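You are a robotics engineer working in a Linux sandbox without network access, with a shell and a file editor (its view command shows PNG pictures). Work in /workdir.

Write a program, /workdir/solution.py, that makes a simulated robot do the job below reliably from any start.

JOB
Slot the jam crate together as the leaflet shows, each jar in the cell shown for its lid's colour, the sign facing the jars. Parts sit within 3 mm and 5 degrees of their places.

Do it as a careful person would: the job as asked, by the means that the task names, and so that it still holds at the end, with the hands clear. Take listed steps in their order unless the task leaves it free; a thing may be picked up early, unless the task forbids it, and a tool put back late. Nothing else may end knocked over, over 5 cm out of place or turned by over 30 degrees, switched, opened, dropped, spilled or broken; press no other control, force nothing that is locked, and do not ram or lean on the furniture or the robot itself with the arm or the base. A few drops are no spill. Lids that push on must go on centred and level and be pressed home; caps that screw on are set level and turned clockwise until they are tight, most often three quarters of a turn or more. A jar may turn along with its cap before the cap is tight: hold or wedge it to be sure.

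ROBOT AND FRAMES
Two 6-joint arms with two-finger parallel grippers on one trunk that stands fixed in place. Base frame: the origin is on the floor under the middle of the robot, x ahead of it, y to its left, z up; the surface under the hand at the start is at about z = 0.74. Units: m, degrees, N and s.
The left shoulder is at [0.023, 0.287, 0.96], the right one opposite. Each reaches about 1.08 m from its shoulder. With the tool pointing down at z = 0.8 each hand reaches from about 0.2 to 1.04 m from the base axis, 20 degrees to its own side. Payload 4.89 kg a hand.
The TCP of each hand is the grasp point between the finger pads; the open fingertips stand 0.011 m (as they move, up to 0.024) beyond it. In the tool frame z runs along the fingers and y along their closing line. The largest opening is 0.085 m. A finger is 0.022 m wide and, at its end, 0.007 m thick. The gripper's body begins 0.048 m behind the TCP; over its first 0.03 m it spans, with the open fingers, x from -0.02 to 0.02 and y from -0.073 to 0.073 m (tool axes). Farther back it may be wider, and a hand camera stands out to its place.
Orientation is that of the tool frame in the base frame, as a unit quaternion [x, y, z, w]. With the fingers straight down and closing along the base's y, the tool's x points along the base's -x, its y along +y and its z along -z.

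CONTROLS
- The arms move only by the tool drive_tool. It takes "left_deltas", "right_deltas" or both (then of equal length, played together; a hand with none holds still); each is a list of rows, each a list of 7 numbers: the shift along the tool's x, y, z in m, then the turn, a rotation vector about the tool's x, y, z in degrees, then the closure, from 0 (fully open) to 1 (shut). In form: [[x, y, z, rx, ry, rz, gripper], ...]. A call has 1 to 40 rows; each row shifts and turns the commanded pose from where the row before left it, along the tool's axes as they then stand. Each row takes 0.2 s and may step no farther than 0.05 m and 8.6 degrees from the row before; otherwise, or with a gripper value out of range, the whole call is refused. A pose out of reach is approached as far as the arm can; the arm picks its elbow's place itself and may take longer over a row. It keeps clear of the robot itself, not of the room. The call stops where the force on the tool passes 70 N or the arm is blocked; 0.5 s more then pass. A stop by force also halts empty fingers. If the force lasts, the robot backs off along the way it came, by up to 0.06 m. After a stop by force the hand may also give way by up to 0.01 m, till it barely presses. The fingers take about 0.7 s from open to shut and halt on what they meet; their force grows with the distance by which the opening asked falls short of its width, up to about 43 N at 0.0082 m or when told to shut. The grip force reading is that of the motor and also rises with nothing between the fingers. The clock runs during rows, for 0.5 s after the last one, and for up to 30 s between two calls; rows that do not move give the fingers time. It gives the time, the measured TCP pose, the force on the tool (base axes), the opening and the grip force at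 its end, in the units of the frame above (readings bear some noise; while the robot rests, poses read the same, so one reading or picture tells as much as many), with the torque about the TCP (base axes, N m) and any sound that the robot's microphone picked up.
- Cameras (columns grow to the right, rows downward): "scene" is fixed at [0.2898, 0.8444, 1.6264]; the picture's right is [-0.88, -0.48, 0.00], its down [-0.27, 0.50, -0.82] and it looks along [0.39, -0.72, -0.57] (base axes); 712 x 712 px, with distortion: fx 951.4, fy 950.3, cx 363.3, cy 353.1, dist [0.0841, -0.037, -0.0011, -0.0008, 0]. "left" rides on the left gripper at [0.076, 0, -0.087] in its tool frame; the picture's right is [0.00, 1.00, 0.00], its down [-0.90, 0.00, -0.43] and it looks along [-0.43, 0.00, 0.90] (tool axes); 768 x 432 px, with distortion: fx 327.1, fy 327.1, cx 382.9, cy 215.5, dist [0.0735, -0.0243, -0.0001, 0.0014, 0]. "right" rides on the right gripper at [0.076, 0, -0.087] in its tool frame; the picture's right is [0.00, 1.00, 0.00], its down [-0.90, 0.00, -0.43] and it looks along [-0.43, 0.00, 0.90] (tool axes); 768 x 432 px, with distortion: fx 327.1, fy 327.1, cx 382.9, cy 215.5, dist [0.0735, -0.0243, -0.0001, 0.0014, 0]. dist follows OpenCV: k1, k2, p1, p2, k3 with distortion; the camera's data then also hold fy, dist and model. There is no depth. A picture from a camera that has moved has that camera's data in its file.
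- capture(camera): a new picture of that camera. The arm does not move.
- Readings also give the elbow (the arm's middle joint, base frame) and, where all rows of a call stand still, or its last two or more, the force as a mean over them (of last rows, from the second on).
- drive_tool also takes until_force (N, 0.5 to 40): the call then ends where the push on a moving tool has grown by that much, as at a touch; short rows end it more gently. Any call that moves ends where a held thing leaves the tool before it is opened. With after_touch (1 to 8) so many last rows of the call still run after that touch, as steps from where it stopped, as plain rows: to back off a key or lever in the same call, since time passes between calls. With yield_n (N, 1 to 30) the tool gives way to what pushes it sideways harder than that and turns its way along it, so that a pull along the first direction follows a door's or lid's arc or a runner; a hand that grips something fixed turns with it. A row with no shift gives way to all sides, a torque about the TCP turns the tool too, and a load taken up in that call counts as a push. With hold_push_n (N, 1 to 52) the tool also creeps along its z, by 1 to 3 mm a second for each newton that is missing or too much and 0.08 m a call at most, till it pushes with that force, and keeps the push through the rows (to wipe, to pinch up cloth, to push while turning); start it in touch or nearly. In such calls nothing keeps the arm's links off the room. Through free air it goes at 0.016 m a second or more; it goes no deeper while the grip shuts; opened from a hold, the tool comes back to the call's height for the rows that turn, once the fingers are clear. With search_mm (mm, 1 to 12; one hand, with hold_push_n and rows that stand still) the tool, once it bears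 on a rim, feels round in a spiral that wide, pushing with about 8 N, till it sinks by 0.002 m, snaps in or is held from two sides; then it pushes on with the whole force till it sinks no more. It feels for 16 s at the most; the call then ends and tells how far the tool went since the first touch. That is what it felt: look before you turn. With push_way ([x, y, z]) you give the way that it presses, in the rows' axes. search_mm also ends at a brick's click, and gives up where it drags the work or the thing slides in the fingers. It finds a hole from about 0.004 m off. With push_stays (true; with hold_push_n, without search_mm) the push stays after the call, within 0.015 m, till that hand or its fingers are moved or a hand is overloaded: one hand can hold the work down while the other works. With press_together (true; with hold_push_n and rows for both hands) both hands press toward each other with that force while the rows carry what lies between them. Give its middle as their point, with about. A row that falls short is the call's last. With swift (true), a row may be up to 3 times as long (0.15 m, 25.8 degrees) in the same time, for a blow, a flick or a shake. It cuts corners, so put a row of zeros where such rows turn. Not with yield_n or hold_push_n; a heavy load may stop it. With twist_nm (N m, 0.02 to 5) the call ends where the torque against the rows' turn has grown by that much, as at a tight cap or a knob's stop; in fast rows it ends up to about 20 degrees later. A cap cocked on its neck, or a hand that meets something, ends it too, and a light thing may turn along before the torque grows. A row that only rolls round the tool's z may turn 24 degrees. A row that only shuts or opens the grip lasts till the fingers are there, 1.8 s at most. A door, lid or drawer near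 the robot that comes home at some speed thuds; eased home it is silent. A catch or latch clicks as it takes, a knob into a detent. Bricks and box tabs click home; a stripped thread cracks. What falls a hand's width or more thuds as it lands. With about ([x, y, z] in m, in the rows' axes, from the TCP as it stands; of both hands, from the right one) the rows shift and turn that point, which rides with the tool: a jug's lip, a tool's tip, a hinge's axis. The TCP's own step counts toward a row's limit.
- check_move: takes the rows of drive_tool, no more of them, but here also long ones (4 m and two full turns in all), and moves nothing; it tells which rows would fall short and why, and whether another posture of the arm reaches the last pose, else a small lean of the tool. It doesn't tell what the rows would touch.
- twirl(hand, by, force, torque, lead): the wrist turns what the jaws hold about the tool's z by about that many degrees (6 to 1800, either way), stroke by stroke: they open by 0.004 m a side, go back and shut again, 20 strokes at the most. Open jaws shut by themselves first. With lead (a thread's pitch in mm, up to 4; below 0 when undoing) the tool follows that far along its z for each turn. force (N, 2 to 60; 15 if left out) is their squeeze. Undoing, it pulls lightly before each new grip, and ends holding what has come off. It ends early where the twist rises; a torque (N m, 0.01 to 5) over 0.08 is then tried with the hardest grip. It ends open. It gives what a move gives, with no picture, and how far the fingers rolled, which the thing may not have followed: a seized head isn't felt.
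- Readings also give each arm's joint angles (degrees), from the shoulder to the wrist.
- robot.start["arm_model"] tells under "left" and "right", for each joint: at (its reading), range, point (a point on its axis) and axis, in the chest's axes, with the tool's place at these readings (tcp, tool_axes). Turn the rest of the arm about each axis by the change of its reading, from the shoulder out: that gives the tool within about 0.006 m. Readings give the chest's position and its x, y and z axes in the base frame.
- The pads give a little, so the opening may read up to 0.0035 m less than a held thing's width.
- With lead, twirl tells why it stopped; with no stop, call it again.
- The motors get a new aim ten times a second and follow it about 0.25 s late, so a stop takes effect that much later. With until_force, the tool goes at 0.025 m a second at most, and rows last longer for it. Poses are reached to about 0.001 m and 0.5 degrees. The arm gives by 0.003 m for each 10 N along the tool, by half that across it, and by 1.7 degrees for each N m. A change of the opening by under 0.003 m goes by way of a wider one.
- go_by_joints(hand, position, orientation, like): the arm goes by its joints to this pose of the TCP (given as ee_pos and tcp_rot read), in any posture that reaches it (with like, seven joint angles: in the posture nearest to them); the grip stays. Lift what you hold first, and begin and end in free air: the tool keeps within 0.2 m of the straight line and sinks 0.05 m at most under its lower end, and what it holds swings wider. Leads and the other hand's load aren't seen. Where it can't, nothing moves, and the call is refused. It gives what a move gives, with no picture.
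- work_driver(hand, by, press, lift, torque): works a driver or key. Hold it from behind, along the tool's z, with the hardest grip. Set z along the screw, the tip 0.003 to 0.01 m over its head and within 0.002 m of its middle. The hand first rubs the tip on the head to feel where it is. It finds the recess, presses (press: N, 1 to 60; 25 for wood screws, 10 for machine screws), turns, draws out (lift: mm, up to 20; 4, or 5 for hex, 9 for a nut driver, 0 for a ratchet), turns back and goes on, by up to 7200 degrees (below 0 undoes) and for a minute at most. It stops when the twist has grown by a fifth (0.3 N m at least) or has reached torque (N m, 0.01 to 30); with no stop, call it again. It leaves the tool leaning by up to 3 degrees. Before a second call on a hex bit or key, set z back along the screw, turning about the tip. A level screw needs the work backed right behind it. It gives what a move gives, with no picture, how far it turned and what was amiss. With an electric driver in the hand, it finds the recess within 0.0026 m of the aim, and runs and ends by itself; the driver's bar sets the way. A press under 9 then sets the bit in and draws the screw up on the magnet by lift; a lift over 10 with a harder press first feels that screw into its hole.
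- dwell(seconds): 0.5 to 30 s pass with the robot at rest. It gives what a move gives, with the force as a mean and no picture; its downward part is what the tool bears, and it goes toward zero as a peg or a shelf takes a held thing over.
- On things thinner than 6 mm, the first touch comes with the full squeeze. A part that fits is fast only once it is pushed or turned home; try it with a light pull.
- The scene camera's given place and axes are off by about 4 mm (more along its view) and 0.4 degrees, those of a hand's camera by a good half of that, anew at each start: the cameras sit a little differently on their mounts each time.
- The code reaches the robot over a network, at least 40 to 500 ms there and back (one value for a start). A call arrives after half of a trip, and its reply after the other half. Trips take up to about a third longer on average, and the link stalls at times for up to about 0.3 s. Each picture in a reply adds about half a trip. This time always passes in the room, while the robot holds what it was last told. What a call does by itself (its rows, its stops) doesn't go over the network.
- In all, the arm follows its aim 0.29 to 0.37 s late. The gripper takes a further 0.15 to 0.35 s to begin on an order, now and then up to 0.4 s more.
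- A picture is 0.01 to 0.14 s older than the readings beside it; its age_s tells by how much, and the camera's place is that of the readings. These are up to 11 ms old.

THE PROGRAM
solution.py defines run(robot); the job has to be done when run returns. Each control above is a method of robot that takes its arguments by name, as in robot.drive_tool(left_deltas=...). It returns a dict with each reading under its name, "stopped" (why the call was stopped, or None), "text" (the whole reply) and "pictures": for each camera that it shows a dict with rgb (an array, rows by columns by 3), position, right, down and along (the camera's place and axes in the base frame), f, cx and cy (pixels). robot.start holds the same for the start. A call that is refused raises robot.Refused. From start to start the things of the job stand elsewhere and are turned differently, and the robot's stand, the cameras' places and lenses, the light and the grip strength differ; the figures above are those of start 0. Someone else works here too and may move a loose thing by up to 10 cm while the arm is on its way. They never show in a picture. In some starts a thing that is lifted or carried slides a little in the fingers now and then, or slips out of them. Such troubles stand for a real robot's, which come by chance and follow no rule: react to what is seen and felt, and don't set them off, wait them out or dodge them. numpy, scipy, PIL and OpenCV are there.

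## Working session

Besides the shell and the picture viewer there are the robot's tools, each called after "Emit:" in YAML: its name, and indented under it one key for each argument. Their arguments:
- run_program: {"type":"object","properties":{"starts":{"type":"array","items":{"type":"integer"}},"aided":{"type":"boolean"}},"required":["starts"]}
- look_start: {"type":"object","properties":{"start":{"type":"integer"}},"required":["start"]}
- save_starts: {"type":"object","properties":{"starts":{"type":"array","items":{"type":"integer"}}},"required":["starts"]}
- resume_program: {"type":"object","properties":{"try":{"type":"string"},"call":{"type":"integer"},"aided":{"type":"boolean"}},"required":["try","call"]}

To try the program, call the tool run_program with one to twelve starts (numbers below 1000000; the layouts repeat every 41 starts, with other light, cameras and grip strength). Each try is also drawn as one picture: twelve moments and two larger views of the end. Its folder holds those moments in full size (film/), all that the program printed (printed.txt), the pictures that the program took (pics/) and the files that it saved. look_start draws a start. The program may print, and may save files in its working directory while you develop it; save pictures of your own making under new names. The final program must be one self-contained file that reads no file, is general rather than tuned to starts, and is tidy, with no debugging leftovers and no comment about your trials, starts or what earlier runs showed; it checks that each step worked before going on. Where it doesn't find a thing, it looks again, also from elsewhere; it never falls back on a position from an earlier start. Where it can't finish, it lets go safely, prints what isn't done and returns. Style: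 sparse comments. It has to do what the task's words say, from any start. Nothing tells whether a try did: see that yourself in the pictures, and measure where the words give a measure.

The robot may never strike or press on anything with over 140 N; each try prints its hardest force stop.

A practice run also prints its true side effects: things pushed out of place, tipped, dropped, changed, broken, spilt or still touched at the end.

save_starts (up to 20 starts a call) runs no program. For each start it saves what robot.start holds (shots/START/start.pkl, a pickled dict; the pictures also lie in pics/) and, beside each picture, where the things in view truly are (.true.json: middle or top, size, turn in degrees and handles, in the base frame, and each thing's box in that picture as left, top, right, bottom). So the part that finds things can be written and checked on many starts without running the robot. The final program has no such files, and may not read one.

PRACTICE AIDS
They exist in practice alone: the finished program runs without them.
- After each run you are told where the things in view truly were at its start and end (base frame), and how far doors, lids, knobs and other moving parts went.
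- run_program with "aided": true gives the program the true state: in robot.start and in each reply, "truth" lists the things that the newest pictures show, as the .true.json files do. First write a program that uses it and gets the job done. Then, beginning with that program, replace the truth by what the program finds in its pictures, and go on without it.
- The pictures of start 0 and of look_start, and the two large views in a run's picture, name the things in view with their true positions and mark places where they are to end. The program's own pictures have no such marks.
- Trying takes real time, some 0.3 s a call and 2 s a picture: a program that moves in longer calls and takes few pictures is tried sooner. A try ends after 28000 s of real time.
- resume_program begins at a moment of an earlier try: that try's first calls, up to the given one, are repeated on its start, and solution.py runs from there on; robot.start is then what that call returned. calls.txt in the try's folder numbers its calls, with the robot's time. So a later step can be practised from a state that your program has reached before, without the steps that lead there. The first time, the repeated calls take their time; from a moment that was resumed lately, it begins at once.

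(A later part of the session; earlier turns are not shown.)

View /workdir/runs/010_start4/film.png

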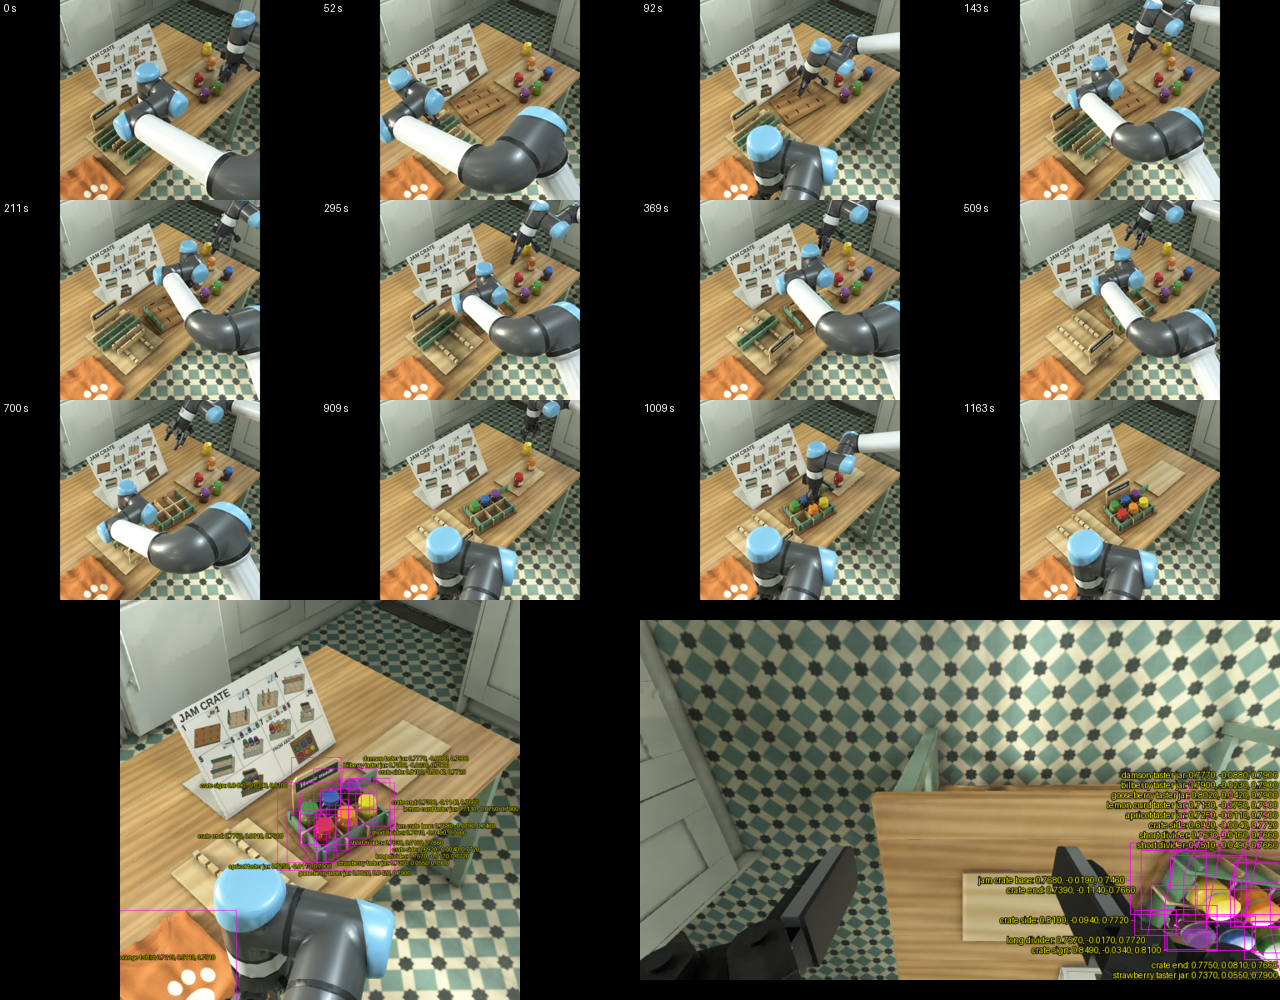

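```bash
cd /workdir; ls; wc -l src/*; cat src/a_core.py
```

```text
build.sh
dev
ed.py
geo.py
kin.py
m1.py
m2.py
off.py
pics
runs
shots
solution.py
src
start0
sv.py
t1.py
t2.py
t3.py
t4.py
t5.py
t6.py
t7.py
t8.py
tab.py
view
  287 src/a_core.py
  253 src/b_vision.py
  198 src/c_hand.py
  106 src/d_grips.py
  477 src/e_job.py
   72 src/z_debug.py
 1393 total
"""Slots the jam crate together, fills it as the leaflet shows and sets up its sign.

Lengths are in mm, angles in degrees; a pose is a 4 x 4 matrix in the base frame.
"""
import itertools

import cv2
import numpy as np
from scipy import ndimage
from scipy.optimize import least_squares, linear_sum_assignment
from scipy.spatial.transform import Rotation

TABLE = 740.0
UP = np.array([0.0, 0.0, 1.0])
EYE4 = np.eye(4)


class Setback(Exception):
    """A step did not work; the part is looked for and tried again."""


# ---------------------------------------------------------------- poses and arms

def pose(place=(0, 0, 0), axes=np.eye(3)):
    place, axes = np.asarray(place, float), np.asarray(axes, float)
    out = np.zeros(np.broadcast_shapes(place.shape[:-1], axes.shape[:-2]) + (4, 4))
    out[..., :3, :3], out[..., :3, 3], out[..., 3, 3] = axes, place, 1
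    return out


def shift(x=0, y=0, z=0):
    return pose(np.stack(np.broadcast_arrays(x, y, z), -1))


def turn(x=0, y=0, z=0):
    vector = np.stack(np.broadcast_arrays(x, y, z), -1).astype(float)
    axes = Rotation.from_rotvec(vector.reshape(-1, 3), degrees=True).as_matrix()
    return pose(axes=axes.reshape(vector.shape + (3,)))


def nudge(six):
    return shift(*six[:3]) @ turn(*six[3:])


def inverse(T):
    return np.linalg.inv(T)


def apply(T, points):
    return points @ np.swapaxes(T[..., :3, :3], -1, -2) + T[..., None, :3, 3]


def unit(v):
    return v / (np.linalg.norm(v, axis=-1, keepdims=True) + 1e-12)


def rotvec(T):
    return Rotation.from_matrix(T[..., :3, :3]).as_rotvec(degrees=True)


def tilt(T):
    return np.degrees(np.arccos(np.clip(T[..., 2, 2], -1, 1)))


def heading(T):
    return np.degrees(np.arctan2(T[..., 1, 0], T[..., 0, 0]))


def grid(*ranges):
    return [a.ravel() for a in np.meshgrid(*ranges, indexing="ij")]


def looking_down(x, y, z, yaw=180, lean=0):
    """Tool pose with the fingers down and the camera on the side given by yaw."""
    return shift(x, y, z) @ turn(z=yaw) @ turn(x=180) @ turn(y=lean)


def arm_state(side, T):
    """Spare reach, wrist bend, wrist roll and forearm end of an arm, elbow up, at tool poses T."""
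    mirror, shoulder = np.array([1, 1 if side == "left" else -1, 1]), np.array([60, 420, 960])
    x, z, place = (T[..., :3, k] * mirror for k in (0, 2, 3))
    wrist = place - 242 * z - shoulder
    radius = np.maximum(np.hypot(wrist[..., 0], wrist[..., 1]), 135)
    swing = np.arctan2(wrist[..., 1], wrist[..., 0]) + np.arcsin(134 / radius)
    across = np.stack([-np.sin(swing), np.cos(swing), 0 * swing], -1)
    link = unit(np.cross(z, across))
    forearm = wrist - 100 * link
    span = np.sqrt(abs((forearm ** 2).sum(-1) - 134 ** 2))
    bend = np.degrees(np.arccos(np.clip(-(z * across).sum(-1), -1, 1)))
    roll = np.degrees(np.arctan2((np.cross(link, x) * z).sum(-1), -(x * link).sum(-1)))
    return np.minimum(817 - span, span - 250), bend, roll, (forearm + shoulder) * mirror


def reachable(side, T, spare=8):
    reach, bend, roll, _ = arm_state(side, T)
    return (reach > spare) & (abs(bend - 90) < 70) & (abs(roll) < 168)


def fingertip(opening):
    return 11 + np.sqrt(57.1 ** 2 - (opening / 2 - 4.9) ** 2) - 43


def gripper(opening):
    """The hand as balls (x, y, z, radius) in the tool frame, the pads first."""
    y, tip = opening / 2, fingertip(opening)
    finger = [(x, y + 3.5, tip - back, 3.5) for back in (3.5, 10, 17, 25, 33) for x in (-7.5, 0, 7.5)]
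    finger += [(x, y + out, tip - back, r) for x in (-4, 4) for out, back, r in ((8, 22, 6), (11, 33, 8))]
    for s in np.linspace(0, 1, 4):
        finger += [(x, (y + 21) * (1 - s) + 55 * s, (tip - 48) * (1 - s) - 76 * s, 11) for x in (-7, 7)]
        finger += [(x, (y + 8) * (1 - s) + 13 * s, (tip - 45) * (1 - s) - 77 * s, 6.5) for x in (-13, 13)]
    pair = [(x, side * y, z, r) for x, y, z, r in finger for side in (-1, 1)]
    body = [(0, 0, -102, 42), (0, 0, -140, 44), (0, 0, -185, 48), (0, 0, -242, 62),
            (80, -12, -104, 24), (80, 12, -104, 24), (52, 0, -125, 25)]
    return np.array(pair + body)


PADS = 30


# ---------------------------------------------------------------- solid models

def ring(corners):
    return list(zip(corners, corners[1:] + corners[:1]))


def rectangle(x0, x1, y0, y1, z):
    return ring([(x0, y0, z), (x1, y0, z), (x1, y1, z), (x0, y1, z)])


class Solid:
    """Boxes (x0, x1, y0, y1, z0, z1) to keep clear of, and edge lines to see."""

    def __init__(self, name, boxes, lines, at=None):
        self.name, self.at, self.lines = name, at, np.array(lines, float).reshape(-1, 2, 3)
        boxes = np.array(boxes, float)
        self.low, self.high = boxes[:, 0::2], boxes[:, 1::2]
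        self.skin = np.vstack([self.along_lines(7.0)[0], self.lines[:, 0]])

    def along_lines(self, spacing):
        starts, runs = self.lines[:, 0], self.lines[:, 1] - self.lines[:, 0]
        counts = np.maximum(2, np.linalg.norm(runs, axis=1) / spacing).astype(int)
        which = np.repeat(np.arange(len(counts)), counts)
        shares = (np.arange(len(which)) - (np.cumsum(counts) - counts)[which] + 0.7) / (counts[which] + 0.4)
        return starts[which] + runs[which] * shares[:, None], unit(runs)[which]

    def edges(self, eye):
        return self.along_lines(np.clip(np.linalg.norm(self.lines.mean(1) - eye, axis=1) / 55, 1.2, 6))

    def distance(self, points):
        local = apply(inverse(self.at), points)[..., None, :]
        out = np.maximum(self.low - local, local - self.high)
        return (np.linalg.norm(np.maximum(out, 0), axis=-1) + np.minimum(out.max(-1), 0)).min(-1)

    def hides(self, eye, points):
        back = inverse(self.at)
        eye = apply(back, eye[None])
        ray = (apply(back, points) - eye)[:, None] + 1e-9
        a, b = (self.low + 0.4 - eye) / ray, (self.high - 0.4 - eye) / ray
        enter, leave = np.minimum(a, b).max(-1), np.maximum(a, b).min(-1)
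        return ((enter < leave) & (leave > 0) & (enter < 1)).any(-1)


class Panel(Solid):
    """x runs along it, y through it; the origin is the middle of its top edge."""

    def __init__(self, name, kind):
        self.kind, self.lost = kind, False
        half, body = {"cross": (81, 40), "long": (114, 40), "sign": (75, 127)}[kind]
        self.half, self.body, self.depth = half, body, body + (0 if kind == "long" else 11)
        notch = [(-5.3, 0), (-3.3, 2), (-3.3, 20), (3.3, 20), (3.3, 2), (5.3, 0)]
        tab = [(-14, 0), (-14, 9), (-12, 11), (12, 11), (14, 9), (14, 0)]
        top, bottom = [(-half, 0), (half, 0)], [(-half, -body), (half, -body)]
        boxes = [(-half, half, -3, 3, -body, 0)]
        if kind == "long":
            bottom[1:1] = [(c + x, z - body) for c in (-99, -33, 33, 99) for x, z in notch]
            boxes = [(-half, half, -3, 3, -20, 0)] + [(a, b, -3, 3, -40, 0) for a, b in comb(half, (-99, -33, 33, 99))]
        else:
            bottom[1:1] = [(c + x, -z - body) for c in (-40, 40) for x, z in tab]
            if kind == "cross":
                top[1:1] = [(c + x, -z) for c in (-66, 0, 66) for x, z in notch]
                boxes = [(-half, half, -3, 3, -40, -20)] + [(a, b, -3, 3, -40, 0) for a, b in comb(half, (-66, 0, 66))]
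            else:
                top = [(-75, -15), (-60, 0), (60, 0), (75, -15)]
                boxes = [(-75, 75, -3, 3, -body, -15), (-60, 60, -3, 3, -body, 0)]
            boxes += [(c - 14, c + 14, -3, 3, -self.depth, -body + 1) for c in (-40, 40)]
        outline = top + bottom[::-1]
        sides = [(a, b) for a, b in ring(outline) if np.hypot(a[0] - b[0], a[1] - b[1]) > 4]
        lines = [((a[0], y, a[1]), (b[0], y, b[1])) for a, b in sides for y in (-3, 3)]
        lines += [((x, -3, z), (x, 3, z)) for x, z in outline]
        if kind == "sign":
            lines += ring([(-66, -3, -13), (66, -3, -13), (66, -3, -49), (-66, -3, -49)])
        super().__init__(name, boxes, lines)


def comb(half, notches):
    ends = [-half] + [c + side * 3.3 for c in notches for side in (-1, 1)] + [half]
    return list(zip(ends[::2], ends[1::2]))


class Jar:
    """z runs along its axis; the origin is the middle of the lid's top."""

    kind, depth = "jar", 76
    CYLINDERS = ((22, -16, 0), (25, -22, -16), (27, -76, -22))

    def __init__(self, colour, at=None):
        self.colour, self.name, self.at, self.lost = colour, colour + " jar", at, at is None
        a, k = grid(np.radians(np.arange(0, 360, 20)), range(4))
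        radius, z = np.array([(22, 0), (27, -27), (27, -50), (27, -76)])[k].T
        self.skin = np.c_[radius * np.cos(a), radius * np.sin(a), z]

    def edges(self, eye):
        a = np.radians(np.arange(0, 360, 6))
        out, along = np.c_[np.cos(a), np.sin(a), 0 * a], np.c_[-np.sin(a), np.cos(a), 0 * a]
        away, bearing = np.hypot(eye[0], eye[1]), np.arctan2(eye[1], eye[0])
        far = out @ eye < 40
        points = [21.8 * out - [0, 0, 0.4], (26.6 * out - [0, 0, 26.5])[far]]
        points += [(r * out + [0, 0, z])[::2] for r, z in ((22, -11), (26, -74.7))]
        tangents = [along, along[far], along[::2], along[::2]]
        for radius, heights in ((22, np.arange(-2, -11, -4)), (27, np.arange(-29, -72, -5))):
            if away > 1.5 * radius:
                for b in bearing + np.arccos(radius / away) * np.array([-1, 1]):
                    points.append(np.c_[np.tile(radius * np.array([np.cos(b), np.sin(b)]), (len(heights), 1)), heights])
                    tangents.append(np.tile(UP, (len(heights), 1)))
        return np.vstack(points), np.vstack(tangents)

    def distance(self, points):
        local = apply(inverse(self.at), points)
        radial, z = np.hypot(local[..., 0], local[..., 1]), local[..., 2]
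        gaps = [(radial - r, np.maximum(z0 - z, z - z1)) for r, z0, z1 in self.CYLINDERS]
        return np.min([np.hypot(np.maximum(a, 0), np.maximum(b, 0)) + np.minimum(np.maximum(a, b), 0)
                       for a, b in gaps], axis=0)

    def hides(self, eye, points):
        back = inverse(self.at)
        eye = apply(back, eye[None])[0]
        ray = apply(back, points) - eye + 1e-9
        nearest = -(ray[:, :2] @ eye[:2]) / (ray[:, :2] ** 2).sum(1)
        hidden = np.zeros(len(points), bool)
        for radius, z0, z1 in self.CYLINDERS:
            enter, leave = np.clip(np.sort([(z0 + 1.5 - eye[2]) / ray[:, 2], (z1 - 1.5 - eye[2]) / ray[:, 2]], 0), 0, 1)
            closest = eye[:2] + ray[:, :2] * np.clip(nearest, enter, leave)[:, None]
            hidden |= (enter < leave) & (np.linalg.norm(closest, axis=1) < radius - 1.2)
        return hidden


def slab(name, x0, x1, y0, y1, thick, boxes=(), lines=()):
    """A plate whose origin lies in its top face."""
    rims = rectangle(x0, x1, y0, y1, 0) + rectangle(x0, x1, y0, y1, -thick)
    return Solid(name, [(x0, x1, y0, y1, -thick, 0), *boxes], [*rims, *lines])


def make_base():
    holes = [rectangle(u - 3.3, u + 3.3, v - 14.3, v + 14.3, 0) for u in (-99, -33, 33, 99) for v in (-40, 40)]
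    holes += [rectangle(u - 14.3, u + 14.3, 90.7, 97.3, 0) for u in (-40, 40)]
    return slab("base", -118, 118, -85, 108, 12, lines=sum(holes, []))


SLOTS = -126 + 36 * np.arange(8)


def make_rack():
    teeth = [(x - 7, x + 7, a, b, 0, 18) for x in (-47, 47) for a, b in comb(142, SLOTS)]
    return slab("rack", -120, 120, -145, 145, 8, teeth, sum((rectangle(*t[:4], 18) for t in teeth), []))


def together(main, others):
    """One model of main and the things that stand in it, in the frame of main."""
    lines, boxes = [main.lines], [np.stack([main.low, main.high], -1).reshape(-1, 6)]
    for other in others:
        T = inverse(main.at) @ other.at
        lines.append(apply(T, other.lines))
        corners = np.stack([apply(T, other.low), apply(T, other.high)], -1)
        boxes.append(np.sort(corners, -1).reshape(-1, 6))
    return Solid(main.name, np.vstack(boxes), np.vstack(lines), main.at)


def clearance(points, radii, things):
    """Smallest gap between balls (..., n, 3) and the things or the table."""
    gap = points[..., 2] - TABLE - radii
    radii = np.broadcast_to(radii, gap.shape)
    for thing in things:
        local = apply(inverse(thing.at), points)
        low, high = thing.skin.min(0), thing.skin.max(0)
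        near = np.maximum(low - local, local - high).max(-1) - radii < 30
        gap[near] = np.minimum(gap[near], thing.distance(points[near]) - radii[near])
    return np.minimum(gap.min(-1), 30)
```

```bash
cd /workdir; cat src/b_vision.py
```

```text
# ---------------------------------------------------------------- vision

class View:
    """One picture of a hand camera."""

    def __init__(self, picture, hand):
        self.rgb, self.hand = np.ascontiguousarray(picture["rgb"]), hand
        u, _, v = np.linalg.svd(np.array([picture[k] for k in ("right", "down", "along")], float).T)
        self.given = pose(1000 * np.array(picture["position"]), u @ v)
        self.focal = np.array([picture["f"], picture.get("fy", picture["f"])])
        self.centre = np.array([picture["cx"], picture["cy"]])
        self.lens = picture.get("dist", [0] * 5)
        balls = gripper(hand.opening)[:-7]
        self.fingers = apply(hand.at, balls[:, :3]), balls[:, 3] + 1.5
        self.slopes = slopes(self.rgb)

    @property
    def at(self):
        return self.given @ self.hand.mount

    def project(self, points):
        local = apply(inverse(self.at), points)
        depth = np.maximum(local[..., 2], 1)
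        x, y = np.clip(local[..., 0] / depth, -1.5, 1.5), np.clip(local[..., 1] / depth, -1, 1)
        k1, k2, p1, p2, k3 = self.lens
        r2 = x * x + y * y
        bulge = 1 + r2 * (k1 + r2 * (k2 + r2 * k3))
        bent = (x * bulge + 2 * p1 * x * y + p2 * (r2 + 2 * x * x), y * bulge + p1 * (r2 + 2 * y * y) + 2 * p2 * x * y)
        return np.stack(bent, -1) * self.focal + self.centre

    def rays(self, pixels):
        matrix = np.array([[self.focal[0], 0, self.centre[0]], [0, self.focal[1], self.centre[1]], [0, 0, 1]])
        flat = cv2.undistortPoints(np.reshape(pixels, (-1, 1, 2)).astype(float), matrix, np.array(self.lens, float))
        return unit(np.c_[flat[:, 0], np.ones(len(flat))] @ self.at[:3, :3].T)

    def on_level(self, pixels, z):
        rays, eye = self.rays(pixels), self.at[:3, 3]
        return eye + rays * (z - eye[2]) / np.minimum(rays[:, 2:], -1e-3)

    def sees(self, points, things=()):
        pixels, eye = self.project(points), self.at[:3, 3]
        seen = ((pixels > 3) & (pixels < np.array(self.rgb.shape[1::-1]) - 4)).all(-1)
        seen[seen] = ~shadowed(eye, points[seen], *self.fingers)
        for thing in things:
            if thing is not self.hand:
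                seen[seen] = ~thing.hides(eye, points[seen])
        return seen

    def colours(self, points):
        return sample(self.rgb, self.project(points).reshape(-1, 1, 2))[:, 0].astype(float)


def shadowed(eye, points, centres, radii):
    along = unit(points - eye) @ (centres - eye).T
    before = (along > 0) & (along < np.linalg.norm(points - eye, axis=-1)[:, None] + radii / 2)
    return ((((centres - eye) ** 2).sum(1) - along ** 2 < radii ** 2) & before).any(-1)


def sample(image, pixels, how=cv2.INTER_LINEAR):
    return cv2.remap(image, pixels.astype(np.float32), None, how, borderMode=cv2.BORDER_REPLICATE)


def slopes(rgb):
    """Colour gradients along columns and rows, evened out for brightness."""
    smooth = cv2.GaussianBlur(rgb.astype(np.float32), (0, 0), 0.8)
    light = cv2.GaussianBlur(smooth.mean(2), (0, 0), 12)[..., None]
    return [cv2.Sobel(smooth, -1, dx, 1 - dx, ksize=3) * 20 / (light + 30) for dx in (1, 0)]


def edge_strength(gx, gy, nx, ny):
    """Size of the gradient along (nx, ny), and how much it looks like an edge across it."""
    across, along = ((gx * nx + gy * ny) ** 2).sum(-1), ((gx * ny - gy * nx) ** 2).sum(-1)
    return np.sqrt(across), across / (across + 40) * (across / (across + along + 1e-6)) ** 2


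def edge_probes(thing, view, things):
    """Visible edge points of a thing: in its own frame, in the picture, and their normals there."""
    points, tangents = thing.edges(apply(inverse(thing.at), view.at[None, :3, 3])[0])
    seen = view.sees(apply(thing.at, points), [thing, *things])
    points, tangents = points[seen], tangents[seen]
    pixels = view.project(apply(thing.at, points))
    step = view.project(apply(thing.at, points + tangents)) - pixels
    keep = np.linalg.norm(step, axis=1) > 0.25
    return points[keep], pixels[keep], unit(step[keep, ::-1] * [1, -1])


def edge_peaks(view, pixels, normals, reach):
    """Offsets and weights of the best picture edges on each normal."""
    steps = np.arange(-reach - 0.5, reach + 0.6, 0.5)
    where = pixels[:, None] + steps[:, None] * normals[:, None]
    gx, gy = (sample(g, where, cv2.INTER_CUBIC) for g in view.slopes)
    size, weight = edge_strength(gx, gy, normals[:, None, :1], normals[:, None, 1:])
    before, here, after = size[:, :-2], size[:, 1:-1], size[:, 2:]
    weight = weight[:, 1:-1] * ((here > before) & (here >= after))
    offset = steps[1:-1] + 0.25 * np.clip((after - before) / np.maximum(2 * here - before - after, 1e-6), -1, 1)
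    best = np.argsort(-weight, axis=1)[:, :2 + int(reach) // 3]
    return np.take_along_axis(offset, best, 1), np.take_along_axis(weight, best, 1)


def consensus(J, offsets, weights, reach, prior):
    """The step, each part within about -1..1, that lays the most model edges on picture edges."""
    random, rows = np.random.default_rng(0), np.arange(len(J))
    steps = np.arange(-reach, reach + 0.1, 0.5)
    trials = np.vstack([np.zeros(J.shape[1]), random.uniform(-1, 1, (1500, J.shape[1]))])
    spread = 1 / np.maximum(np.sqrt((J ** 2).mean(0)), 2)
    widths = [*np.geomspace(max(reach / 8, 1), 1, 3), 0.7]
    for width in widths:
        pull = weights[:, None] * np.exp(-0.5 * ((steps[:, None] - offsets[:, None]) / width) ** 2)
        gain, aim = pull.max(2), np.take_along_axis(offsets, pull.argmax(2), 1)

        def index(trials):
            return rows, np.clip(np.rint((trials @ J.T + reach) * 2).astype(int), 0, len(steps) - 1)

        def best(trials, count):
            score = gain[index(trials)].sum(1) - prior * (trials ** 2).sum(1) - 1e3 * (abs(trials) > 1.3).any(1)
            return trials[np.argsort(-score)[:count]]

        trials = best(trials, 60)
        for _ in range(4):
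            w = gain[index(trials)] / width ** 2
            normal = (w[:, None] * J.T) @ J + 2 * prior * np.eye(J.shape[1])
            trials = np.linalg.solve(normal, ((w * aim[index(trials)]) @ J)[..., None])[..., 0]
        trials = best(trials, 40)
        if width == widths[-1]:
            return trials[0]
        trials = np.vstack([trials] + [trials + random.normal(size=trials.shape) * spread * width * k
                                       for k in (1, 1, 1, 1, 2, 2, 2, 2, 3, 3)])


def align(thing, views, span, things=(), pivot=EYE4):
    """Moves thing.at onto its edges by up to span (shifts and turns at pivot); gives the match, 0..1."""
    things = [t for t in things if t is not thing]
    free = np.nonzero(span)[0]

    def moved(step):
        return thing.at @ pivot @ nudge(step) @ inverse(pivot)

    for scale in (1, 0.3, 0.12):
        size = np.array(span, float) * scale
        probes = [(view, *edge_probes(thing, view, things)) for view in views]
        probes = [p for p in probes if len(p[1])]
        if sum(len(p[1]) for p in probes) < 12:
            return 0.0
        J = np.vstack([np.stack([((view.project(apply(moved(np.eye(6)[k] * 0.1), points)) - pixels)
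                                  * normals).sum(1) * 10 * size[k] for k in free], 1)
                       for view, points, pixels, normals in probes])
        reach = int(np.clip(np.percentile(np.linalg.norm(J, axis=1), 90) + 2, 3, 45))
        offsets, weights = map(np.vstack, zip(*(edge_peaks(v, px, n, reach) for v, _, px, n in probes)))
        step = np.zeros(6)
        step[free] = consensus(J, offsets, weights, reach, 1.5 * scale ** 2) * size[free]
        thing.at = moved(step)
    return match(thing, views, things)


def match(thing, views, things=()):
    total = count = 0
    for view in views:
        _, pixels, normals = edge_probes(thing, view, [t for t in things if t is not thing])
        if len(pixels):
            offsets, weights = edge_peaks(view, pixels, normals, 3)
            total += (weights * np.exp(-0.5 * offsets ** 2)).max(1).sum()
            count += len(pixels)
    return total / (count + 8)


def scan(thing, view, z, area, yaws, count, cell=3.0):
    """Likely poses of a level thing whose origin is at height z, anywhere in area (x0, x1, y0, y1)."""
    thing.at = shift(0, 0, z)
    points, tangents = thing.edges(1e4 * UP)
    level = (abs(tangents[:, 2]) < 0.1) & ~thing.hides(1e4 * UP, apply(thing.at, points))
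    level &= points[:, 2] > -1
    pick = np.nonzero(level)[0][::max(1, level.sum() // 130)]
    points, bearings = points[pick], np.degrees(np.arctan2(tangents[pick, 1], tangents[pick, 0]))
    pad = int(np.hypot(points[:, 0], points[:, 1]).max() / cell) + 2
    xs, ys = (np.arange(a - pad * cell, b + pad * cell, cell) for a, b in (area[:2], area[2:]))
    heights, maps = np.round(points[:, 2]), {}
    for height in set(heights):
        plane = np.stack(np.broadcast_arrays(xs[None], ys[:, None], z + height), -1)
        gx, gy = slopes(sample(cv2.GaussianBlur(view.rgb, (0, 0), 0.8), view.project(plane)))
        seen = view.sees(plane.reshape(-1, 3)).reshape(plane.shape[:2])
        for k, a in enumerate(np.radians(np.arange(0, 180, 15))):
            response = edge_strength(gx / 3, gy / 3, -np.sin(a), np.cos(a))[1].astype(np.float32)
            maps[height, k] = np.where(seen, cv2.dilate(response, np.ones((2, 2))), 0.2).astype(np.float32)
    rows, cols = len(ys) - 2 * pad, len(xs) - 2 * pad
    scores = np.zeros((len(yaws), rows, cols), np.float32)
    for score, yaw in zip(scores, yaws):
        cells = np.rint(apply(turn(z=yaw), points)[:, :2] / cell).astype(int) + pad
        for (i, j), height, k in zip(cells, heights, np.rint((bearings + yaw) / 15).astype(int) % 12):
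            score += maps[height, k][j:j + rows, i:i + cols]
    peaks = np.argwhere(scores == ndimage.maximum_filter(scores, (5, 7, 7)))
    peaks = peaks[np.argsort(-scores[tuple(peaks.T)])[:count]]
    return [shift(xs[i + pad], ys[j + pad], z) @ turn(z=yaws[k]) for k, j, i in peaks]


def best_fit(thing, poses, views, span, things=()):
    """Aligns from each of the poses and keeps the best."""
    results = []
    for thing.at in poses:
        results.append((align(thing, views, span, things), thing.at))
    quality, thing.at = max(results, key=lambda r: r[0])
    return quality


def calibrate(hand, base, views):
    """Finds how the camera sits on its mount from several views of the base."""
    mount, first = np.zeros(6), base.at
    for span in ((6, 6, 0, 0, 0, 2), None):
        sightings, start = [], base.at
        for view in views:
            if span:
                base.at = first
                align(base, [view], span)
            points, pixels, normals = edge_probes(base, view, [])
            if len(points):
                offsets, weights = edge_peaks(view, pixels, normals, 2)
                good = (weights[:, 0] > 0.6) & (abs(points[:, 0]) < 110) & (abs(points[:, 1] - 10) < 92)
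                sightings.append((view, points[good], (pixels + offsets[:, :1] * normals)[good], normals[good]))

        def misses(x):
            hand.mount, base.at = nudge(x[:6]), start @ nudge([x[6], x[7], 0, 0, 0, x[8]])
            return np.concatenate([((v.project(apply(base.at, p)) - seen) * n).sum(1) for v, p, seen, n in sightings]
                                  + [x[:3] / 8, x[3:6]])

        fit = least_squares(misses, np.r_[mount, 0, 0, 0], loss="cauchy", f_scale=0.3)
        mount = fit.x[:6]
        errors = misses(fit.x)
    return len(errors) > 300 and np.median(abs(errors)) < 0.5


HUES = {"red": 2, "orange": 30, "yellow": 54, "green": 120, "blue": 216, "purple": 280}


def hsv(colours):
    return cv2.cvtColor(np.float32(colours).reshape(-1, 1, 3) / 255, cv2.COLOR_RGB2HSV).reshape(np.shape(colours))


def tinted(colours, name):
    """How well colours fit a lid colour, 0..1."""
    hue, saturation, value = np.moveaxis(hsv(colours), -1, 0)
    width, least = {"red": (12, 0.4), "orange": (9, 0.55), "yellow": (11, 0.5)}.get(name, (24, 0.25))
    off = abs((hue - HUES[name] + 180) % 360 - 180) / width
    return np.clip(2.5 - 2 * off, 0, 1) * np.clip((saturation - least) / 0.1 + 0.5, 0, 1) * (value > 0.15)


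def lid_tint(jar, views, things=()):
    """How well the lid of a jar at jar.at shows the jar's colour."""
    a, k = grid(np.radians(np.arange(0, 360, 30)), range(3))
    radius, z = np.array([(8, 0), (17, 0), (22, -5)])[k].T
    points = apply(jar.at, np.c_[radius * np.cos(a), radius * np.sin(a), z])
    fits = [tinted(v.colours(points), jar.colour)[v.sees(points, [jar, *things])] for v in views]
    return np.concatenate(fits).sum() / (sum(map(len, fits)) + 1)
```

```bash
cd /workdir; cat src/c_hand.py src/d_grips.py
```

```text
# ---------------------------------------------------------------- moving a hand

CAMERA = np.array([76.0, 0.0, -87.0])
GAZES = unit(np.array([[-0.3, 0, 1], [-0.3, 0.55, 1], [-0.3, -0.55, 1]]))


def between(start, goal, shares, axis=-UP, extra_turns=0):
    """Poses on the way; the tool axis given swings the short way while the tool twists about it."""
    a, b = start[:3, :3] @ axis, goal[:3, :3] @ axis
    normal = np.cross(a, b)
    swing = unit(normal) * np.degrees(np.arctan2(np.linalg.norm(normal), a @ b))
    twist = rotvec(inverse(turn(*swing) @ start) @ goal) @ axis + 360 * extra_turns
    path = turn(*np.outer(swing, shares)) @ start @ turn(*np.outer(axis * twist, shares))
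    path[:, :3, 3] = start[:3, 3] + np.outer(shares, goal[:3, 3] - start[:3, 3])
    return path


def paces(start, goal, step, angle=8):
    return max(np.linalg.norm(goal[:3, 3] - start[:3, 3]) / step, np.linalg.norm(rotvec(inverse(start) @ goal)) / angle)


def line(start, goal, step):
    count = max(1, int(np.ceil(paces(start, goal, step) - 1e-6)))
    return list(between(start, goal, np.arange(1, count + 1) / count))


class Hand:
    """An arm with its gripper and camera. aim is the commanded tool pose, at the measured one."""

    def __init__(self, robot, side):
        self.robot, self.side, self.name = robot, side, side + " hand"
        self.mount, self.closure, self.load, self.hold = EYE4, 0.0, None, None
        self.read(robot.start)
        self.aim = self.at
        self.home = looking_down(450, 480 if side == "left" else -480, 1060)

    def read(self, reply):
        axes = Rotation.from_quat(reply[self.side + "_tcp_rot"]).as_matrix()
        self.at = pose(1000 * np.array(reply[self.side + "_ee_pos"]), axes)
        self.opening = float(np.clip(1000 * reply[self.side + "_grip_width"], 0, 85))
        self.force = np.array(reply[self.side + "_contact_force"])
        self.joints = list(reply[self.side + "_joint angles"])
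        self.balls = gripper(self.opening)
        self.skin = np.vstack([self.balls[:, :3] + side * self.balls[:, 3:] for side in (-1, 1)])
        if self.load:
            self.load.at = self.at @ self.hold

    def distance(self, points):
        gaps = np.linalg.norm(points[..., None, :] - apply(self.at, self.balls[:, :3]), axis=-1) - self.balls[:, 3]
        return gaps.min(-1)

    def hides(self, eye, points):
        return shadowed(eye, points, apply(self.at, self.balls[:, :3]), self.balls[:, 3] + 1.5)

    def look(self):
        return View(self.robot.capture(camera=self.side)["pictures"][self.side], self)

    def gap(self, T, things, opening=None, skip=0):
        """Clearance of the hand at tool poses T, leaving out its first balls."""
        balls = (self.balls if opening is None else gripper(opening))[skip:]
        points = np.concatenate([apply(T, balls[:, :3]), arm_state(self.side, T)[3][..., None, :]], -2)
        return clearance(points, np.r_[balls[:, 3], 62], things)

    def check_load(self):
        if self.load and self.opening < self.width - (2.5 if self.width < 10 else 6):
            part, self.load = self.load, None
            part.lost = True
            raise Setback(f"the {part.name} slipped out")

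    def drive(self, poses, **options):
        """Runs one row for each pose; tells whether the run was stopped."""
        for first in range(0, len(poses), 40):
            chunk = [self.aim, *poses[first:first + 40]]
            steps = [inverse(a) @ b for a, b in zip(chunk, chunk[1:])]
            rows = [[*map(float, s[:3, 3] / 1000), *map(float, rotvec(s)), self.closure] for s in steps]
            reply = self.robot.drive_tool(**{self.side + "_deltas": rows}, **options)
            self.read(reply)
            self.aim = chunk[-1]
            stopped = bool(reply["stopped"])
            if stopped or "hold_push_n" in options or paces(self.at, self.aim, 4, 2) > 1:
                self.aim = self.at
            self.check_load()
            if stopped:
                return True
        return False

    def move(self, goal, step=25, **options):
        return self.drive(line(self.aim, goal, step), **options)

    def settle(self, goal):
        """Goes the last bit to goal by the joints, which is more exact than rows."""
        if paces(self.at, goal, 15, 6) > 1:
            self.move(goal, 10)
        try:
            self.read(self.robot.go_by_joints(
                hand=self.side, position=(goal[:3, 3] / 1000).tolist(),
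                orientation=Rotation.from_matrix(goal[:3, :3]).as_quat().tolist(), like=self.joints))
            self.aim = goal
        except self.robot.Refused:
            self.move(goal @ inverse(self.at) @ self.aim)
        self.check_load()

    def wait(self, seconds):
        self.read(self.robot.dwell(seconds=seconds))
        self.check_load()

    def open(self, opening):
        self.load, self.closure = None, float(np.clip(1 - opening / 85.3, 0, 1))
        if abs(self.opening - opening) > 1:
            self.drive([self.aim])

    def shut(self):
        self.closure = 1.0
        self.drive([self.aim])

    def room(self, T, things):
        """How much more clearance there is at tool poses T than a passage needs."""
        spare = self.gap(T, things) - 10
        if self.load:
            sag = 7 if self.load.kind == "jar" else 24
            points = apply(T @ self.hold, self.load.skin)
            points = np.concatenate([points, points - sag * UP], -2)
            spare = np.minimum(spare, clearance(points, 0, things) - 7)
        return spare

    def route(self, goal, things, extra_turns, detour):
        """A path to goal, raised where things are in the way; None if the arm cannot follow it."""
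        axis = self.hold[:3, 2] if self.load and tilt(self.load.at) < 30 else -UP
        probe = between(self.aim, goal, np.linspace(0, 1, 25), axis, extra_turns)
        count = int(sum(paces(a, b, 10, 3) for a, b in zip(probe, probe[1:])) + abs(detour) / 8) + 3
        shares = np.linspace(0, 1, count)
        path = between(self.aim, goal, shares, axis, extra_turns)
        roll = arm_state(self.side, path)[2]
        if abs(np.diff(roll)).max() > 90 or abs(roll[1:]).max() > max(171, abs(roll[0]) + 1):
            return None
        sideways = unit(np.cross(goal[:3, 3] - self.aim[:3, 3], UP))
        path[:, :3, 3] += np.outer(np.sin(np.pi * shares) * detour, sideways)
        inward = unit(([60, self.home[1, 3], 0] - path[:, :3, 3]) * [1, 1, 0])
        apart = abs(np.arange(count)[:, None] - np.arange(count))
        todo = np.arange(count)
        for _ in range(70):
            lack = np.zeros((2, count))
            lack[:, todo] = -self.room(path[todo], things), 3 - arm_state(self.side, path[todo])[0]
            lack = np.where(lack > 0, lack + 2, 0)
            todo = np.nonzero(lack.any(0))[0]
            if not len(todo):
                break
            path[:, :3, 3] += lack[0, :, None] * UP + lack[1, :, None] * inward
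        else:
            return None
        path[:, 2, 3] = (path[:, 2, 3] - 14 * np.maximum(apart - 2, 0)).max(1)
        path[:, :3, 3] += np.maximum(3 - arm_state(self.side, path)[0], 0)[:, None] * inward
        return path

    def travel(self, goal, things):
        """Goes to goal through free air; a jar is carried by the lowest way."""
        things = [t for t in things if t is not self and t is not self.load]
        carrying = self.load and self.load.kind == "jar"
        for turns in (0, -1, 1):
            paths = [self.route(goal, things, turns, d) for d in ((0, -45, 45, -100, 100) if carrying else (0,))]
            paths = [p for p in paths if p is not None]
            if paths:
                break
        else:
            raise Setback(f"no way for the {self.name}")
        path = min(paths, key=lambda p: ((p[:, 2, 3] - p[:, 2, 3].min() + 20) ** 2).sum())
        poses = line(self.aim, path[0], 15) + [path[0]] if paces(self.aim, path[0], 3) > 1 else []
        for T in [*path[2:-1:2], path[-1]] if self.load else [*path[3:-1:3], path[-1]]:
            poses += line(poses[-1] if poses else self.aim, T, 45)
        if paces(path[-1], goal, 3) > 1:
            poses += [path[-1]] + line(path[-1], goal, 12)
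        if self.drive(poses + line(poses[-1], goal, 12)) or paces(self.at, goal, 12, 6) > 1:
            raise Setback(f"the {self.name} was held up")

    def viewpoint(self, target, distance, things, way=-UP, yaw=None, sidelong=False):
        """A tool pose from which the camera sees target, looking about along way."""
        things = [t for t in things if t is not self]
        yaws, leans, sides, spots = grid(np.arange(0, 360, 12), np.arange(-40, 57, 8), np.arange(-48, 49, 12),
                                         range(3 if sidelong else 1))
        T = looking_down(0, 0, 0, yaws, leans) @ turn(x=sides)
        gaze = np.einsum("nij,nj->ni", T[:, :3, :3], GAZES[spots])
        T[:, :3, 3] = target - distance * gaze - T[:, :3, :3] @ CAMERA
        reach, _, roll, _ = arm_state(self.side, T)
        cost = np.degrees(np.arccos(np.clip(gaze @ unit(way), -1, 1))) + 0.3 * tilt(T @ turn(x=180))
        cost += 0.3 * np.maximum(40 - reach, 0)
        if yaw is None:
            cost += 0.06 * abs(roll - arm_state(self.side, self.at)[2]) + 0.04 * abs(roll)
        else:
            cost += 0.5 * abs((yaws - yaw + 180) % 360 - 180)
        T = T[np.argsort(cost)]
        T = T[reachable(self.side, T, 12)]
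        for first in range(0, len(T), 100):
            clear = np.nonzero(self.gap(T[first:first + 100], things) > 18)[0]
            if len(clear):
                return T[first + clear[0]]
        raise Setback(f"no viewpoint for the {self.name}")


# ---------------------------------------------------------------- grips

class Grips:
    """Tool poses in the frame of a part, with the width that each spans and a cost."""

    def __init__(self, poses, widths, costs):
        order = np.argsort(costs, kind="stable")
        self.poses, self.costs = poses[order], costs[order]
        self.widths = np.broadcast_to(widths, costs.shape)[order]

    def __add__(self, other):
        return Grips(*(np.concatenate([getattr(g, k) for g in (self, other)]) for k in ("poses", "widths", "costs")))


def jar_grips():
    yaw, lean = grid(np.arange(0, 360, 15), np.arange(-56, 57, 7))
    tip = -16 + 4 * abs(np.sin(np.radians(lean)))
    return Grips(looking_down(0, 0, tip, yaw, lean) @ shift(z=-fingertip(44)), 44.0, abs(lean) * 1.0)


def face_grips(panel):
    """Grips through the panel's thickness. The sign may rock a little in its slot."""
    panel = Panel(panel.name, panel.kind)
    panel.at = EYE4
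    reach = (panel.half - 10) // 10 * 10
    depths = (11, 4, 20, 29, 36) if panel.body < 50 else (11, 4, 40, 65, 90, 116, 123)
    x, depth, lean, yaw = grid(np.arange(-reach, reach + 1, 10), depths, np.arange(-180, 180, 10), (0, 180))
    T = shift(x, 0, -depth) @ turn(y=lean) @ looking_down(0, 0, 0, yaw)
    px, pz = grid((-9, -3, 3, 9), np.arange(-11, 23, 5))
    covered = (panel.distance(apply(T, np.c_[px, 0 * px, pz])) < 0).mean(1)
    behind = apply(T, np.array([(px, 0, pz) for px in (-20, -8, 8, 20) for pz in (-26, -40, -60)] + [CAMERA, (0, 0, -14)]))
    good = (covered > 0.45) & (panel.distance(behind).min(1) > 0)
    cost = 0.5 * abs(x) + 0.7 * np.minimum(abs(lean), 50 + 0.1 * abs(lean)) + 1.5 * np.minimum(abs(depth - 11), 10)
    grips = Grips(T[good], 6.0, cost[good])
    if panel.kind == "sign":
        top = good & (depth == 11) & (abs(lean) <= 40)
        for rock in (-4, -2, 2, 4):
            grips += Grips(shift(z=-130) @ turn(x=rock) @ shift(z=130) @ T[top], 6.0, cost[top] + 60 + 5 * abs(rock))
    return grips


def edge_grips(panel):
    """Grips across a panel, or across a tab of the sign, for one that lies on its face."""
    places = {"cross": [(x, -20, 40) for x in (-12, 0, 12)] + [(x, -25.5, 51) for x in (-40, 40)],
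              "long": [(x, -20, 40) for x in range(-80, 81, 20)],
              "sign": [(x, -139.5, 28) for x in (-40, 40)]}[panel.kind]
    k, face, yaw, lean = grid(range(len(places)), (-90, 90), (0, 180), (-10, 0, 10))
    x, z, width = np.array(places)[k].T
    across = 90 if panel.kind == "sign" else 0
    back = fingertip(width) - 2.2 + 11 * abs(np.sin(np.radians(lean)))
    T = shift(x, 0, z) @ turn(x=face) @ looking_down(0, 0, 0, yaw + across, lean) @ shift(z=-back)
    return Grips(T, width, 120 + 0.2 * abs(x) + 3 * abs(lean))


def wide(width):
    """Opening with which the fingers go round a thing of this width."""
    return width + (14 if width < 42 else 18)


def strain(side, T):
    reach, bend, roll, _ = arm_state(side, T)
    return 0.8 * np.maximum(30 - reach, 0) + 0.03 * abs(roll) + 0.3 * np.maximum(abs(roll) - 140, 0)


def fitness(hand, T, width, things, rise):
    """Cost of working at tool poses T with the fingers just open; infinite where it cannot be done."""
    cost = np.full(len(T), np.inf)
    raised, backed = shift(z=rise) @ T, T @ shift(z=-45)
    for w in set(width):
        ok = (width == w) & reachable(hand.side, T) & reachable(hand.side, raised, 4) & reachable(hand.side, backed, 4)
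        if ok.any():
            gap = np.min([hand.gap(P, things, o) for P, o in
                          ((T[ok], w), (T[ok], wide(w)), (T[ok] @ shift(z=-22), wide(w)), (backed[ok], wide(w)))], axis=0)
            cost[ok] = np.where(gap > 0.3, strain(hand.side, raised[ok]) + 4 * np.maximum(4.5 - gap, 0), np.inf)
    return cost


def best_goal(hand, grip, width, goals, things):
    """Cost and index of the goal pose that suits this grip best."""
    T = goals @ grip
    cost = fitness(hand, T, np.full(len(T), width), things, 55)
    if hand.load:
        cost += 0.04 * abs(arm_state(hand.side, T)[2] - arm_state(hand.side, hand.at)[2])
    return cost.min(), int(cost.argmin())


def best_grip(hand, part, grips, goals, things, limit=np.inf):
    """Cost, pose and width of the best grip that takes the part where it is and suits one of goals."""
    best = (np.inf, None, None)
    able = reachable(hand.side, part.at @ grips.poses) & (grips.costs < limit)
    if goals is not None:
        able &= reachable(hand.side, goals[:, None] @ grips.poses).any(0)
    able = np.nonzero(able)[0]
    for first in range(0, len(able), 80):
        batch = able[first:first + 80]
        if grips.costs[batch[0]] > best[0]:
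            break
        costs = grips.costs[batch] + fitness(hand, part.at @ grips.poses[batch], grips.widths[batch], things, 25)
        for cost, k in sorted(zip(costs, batch))[:12 if part.kind == "jar" else 80]:
            if cost < best[0]:
                cost += 0 if goals is None else best_goal(hand, grips.poses[k], grips.widths[k], goals, things)[0]
                if cost < best[0]:
                    best = (cost, grips.poses[k], grips.widths[k])
    return best
```

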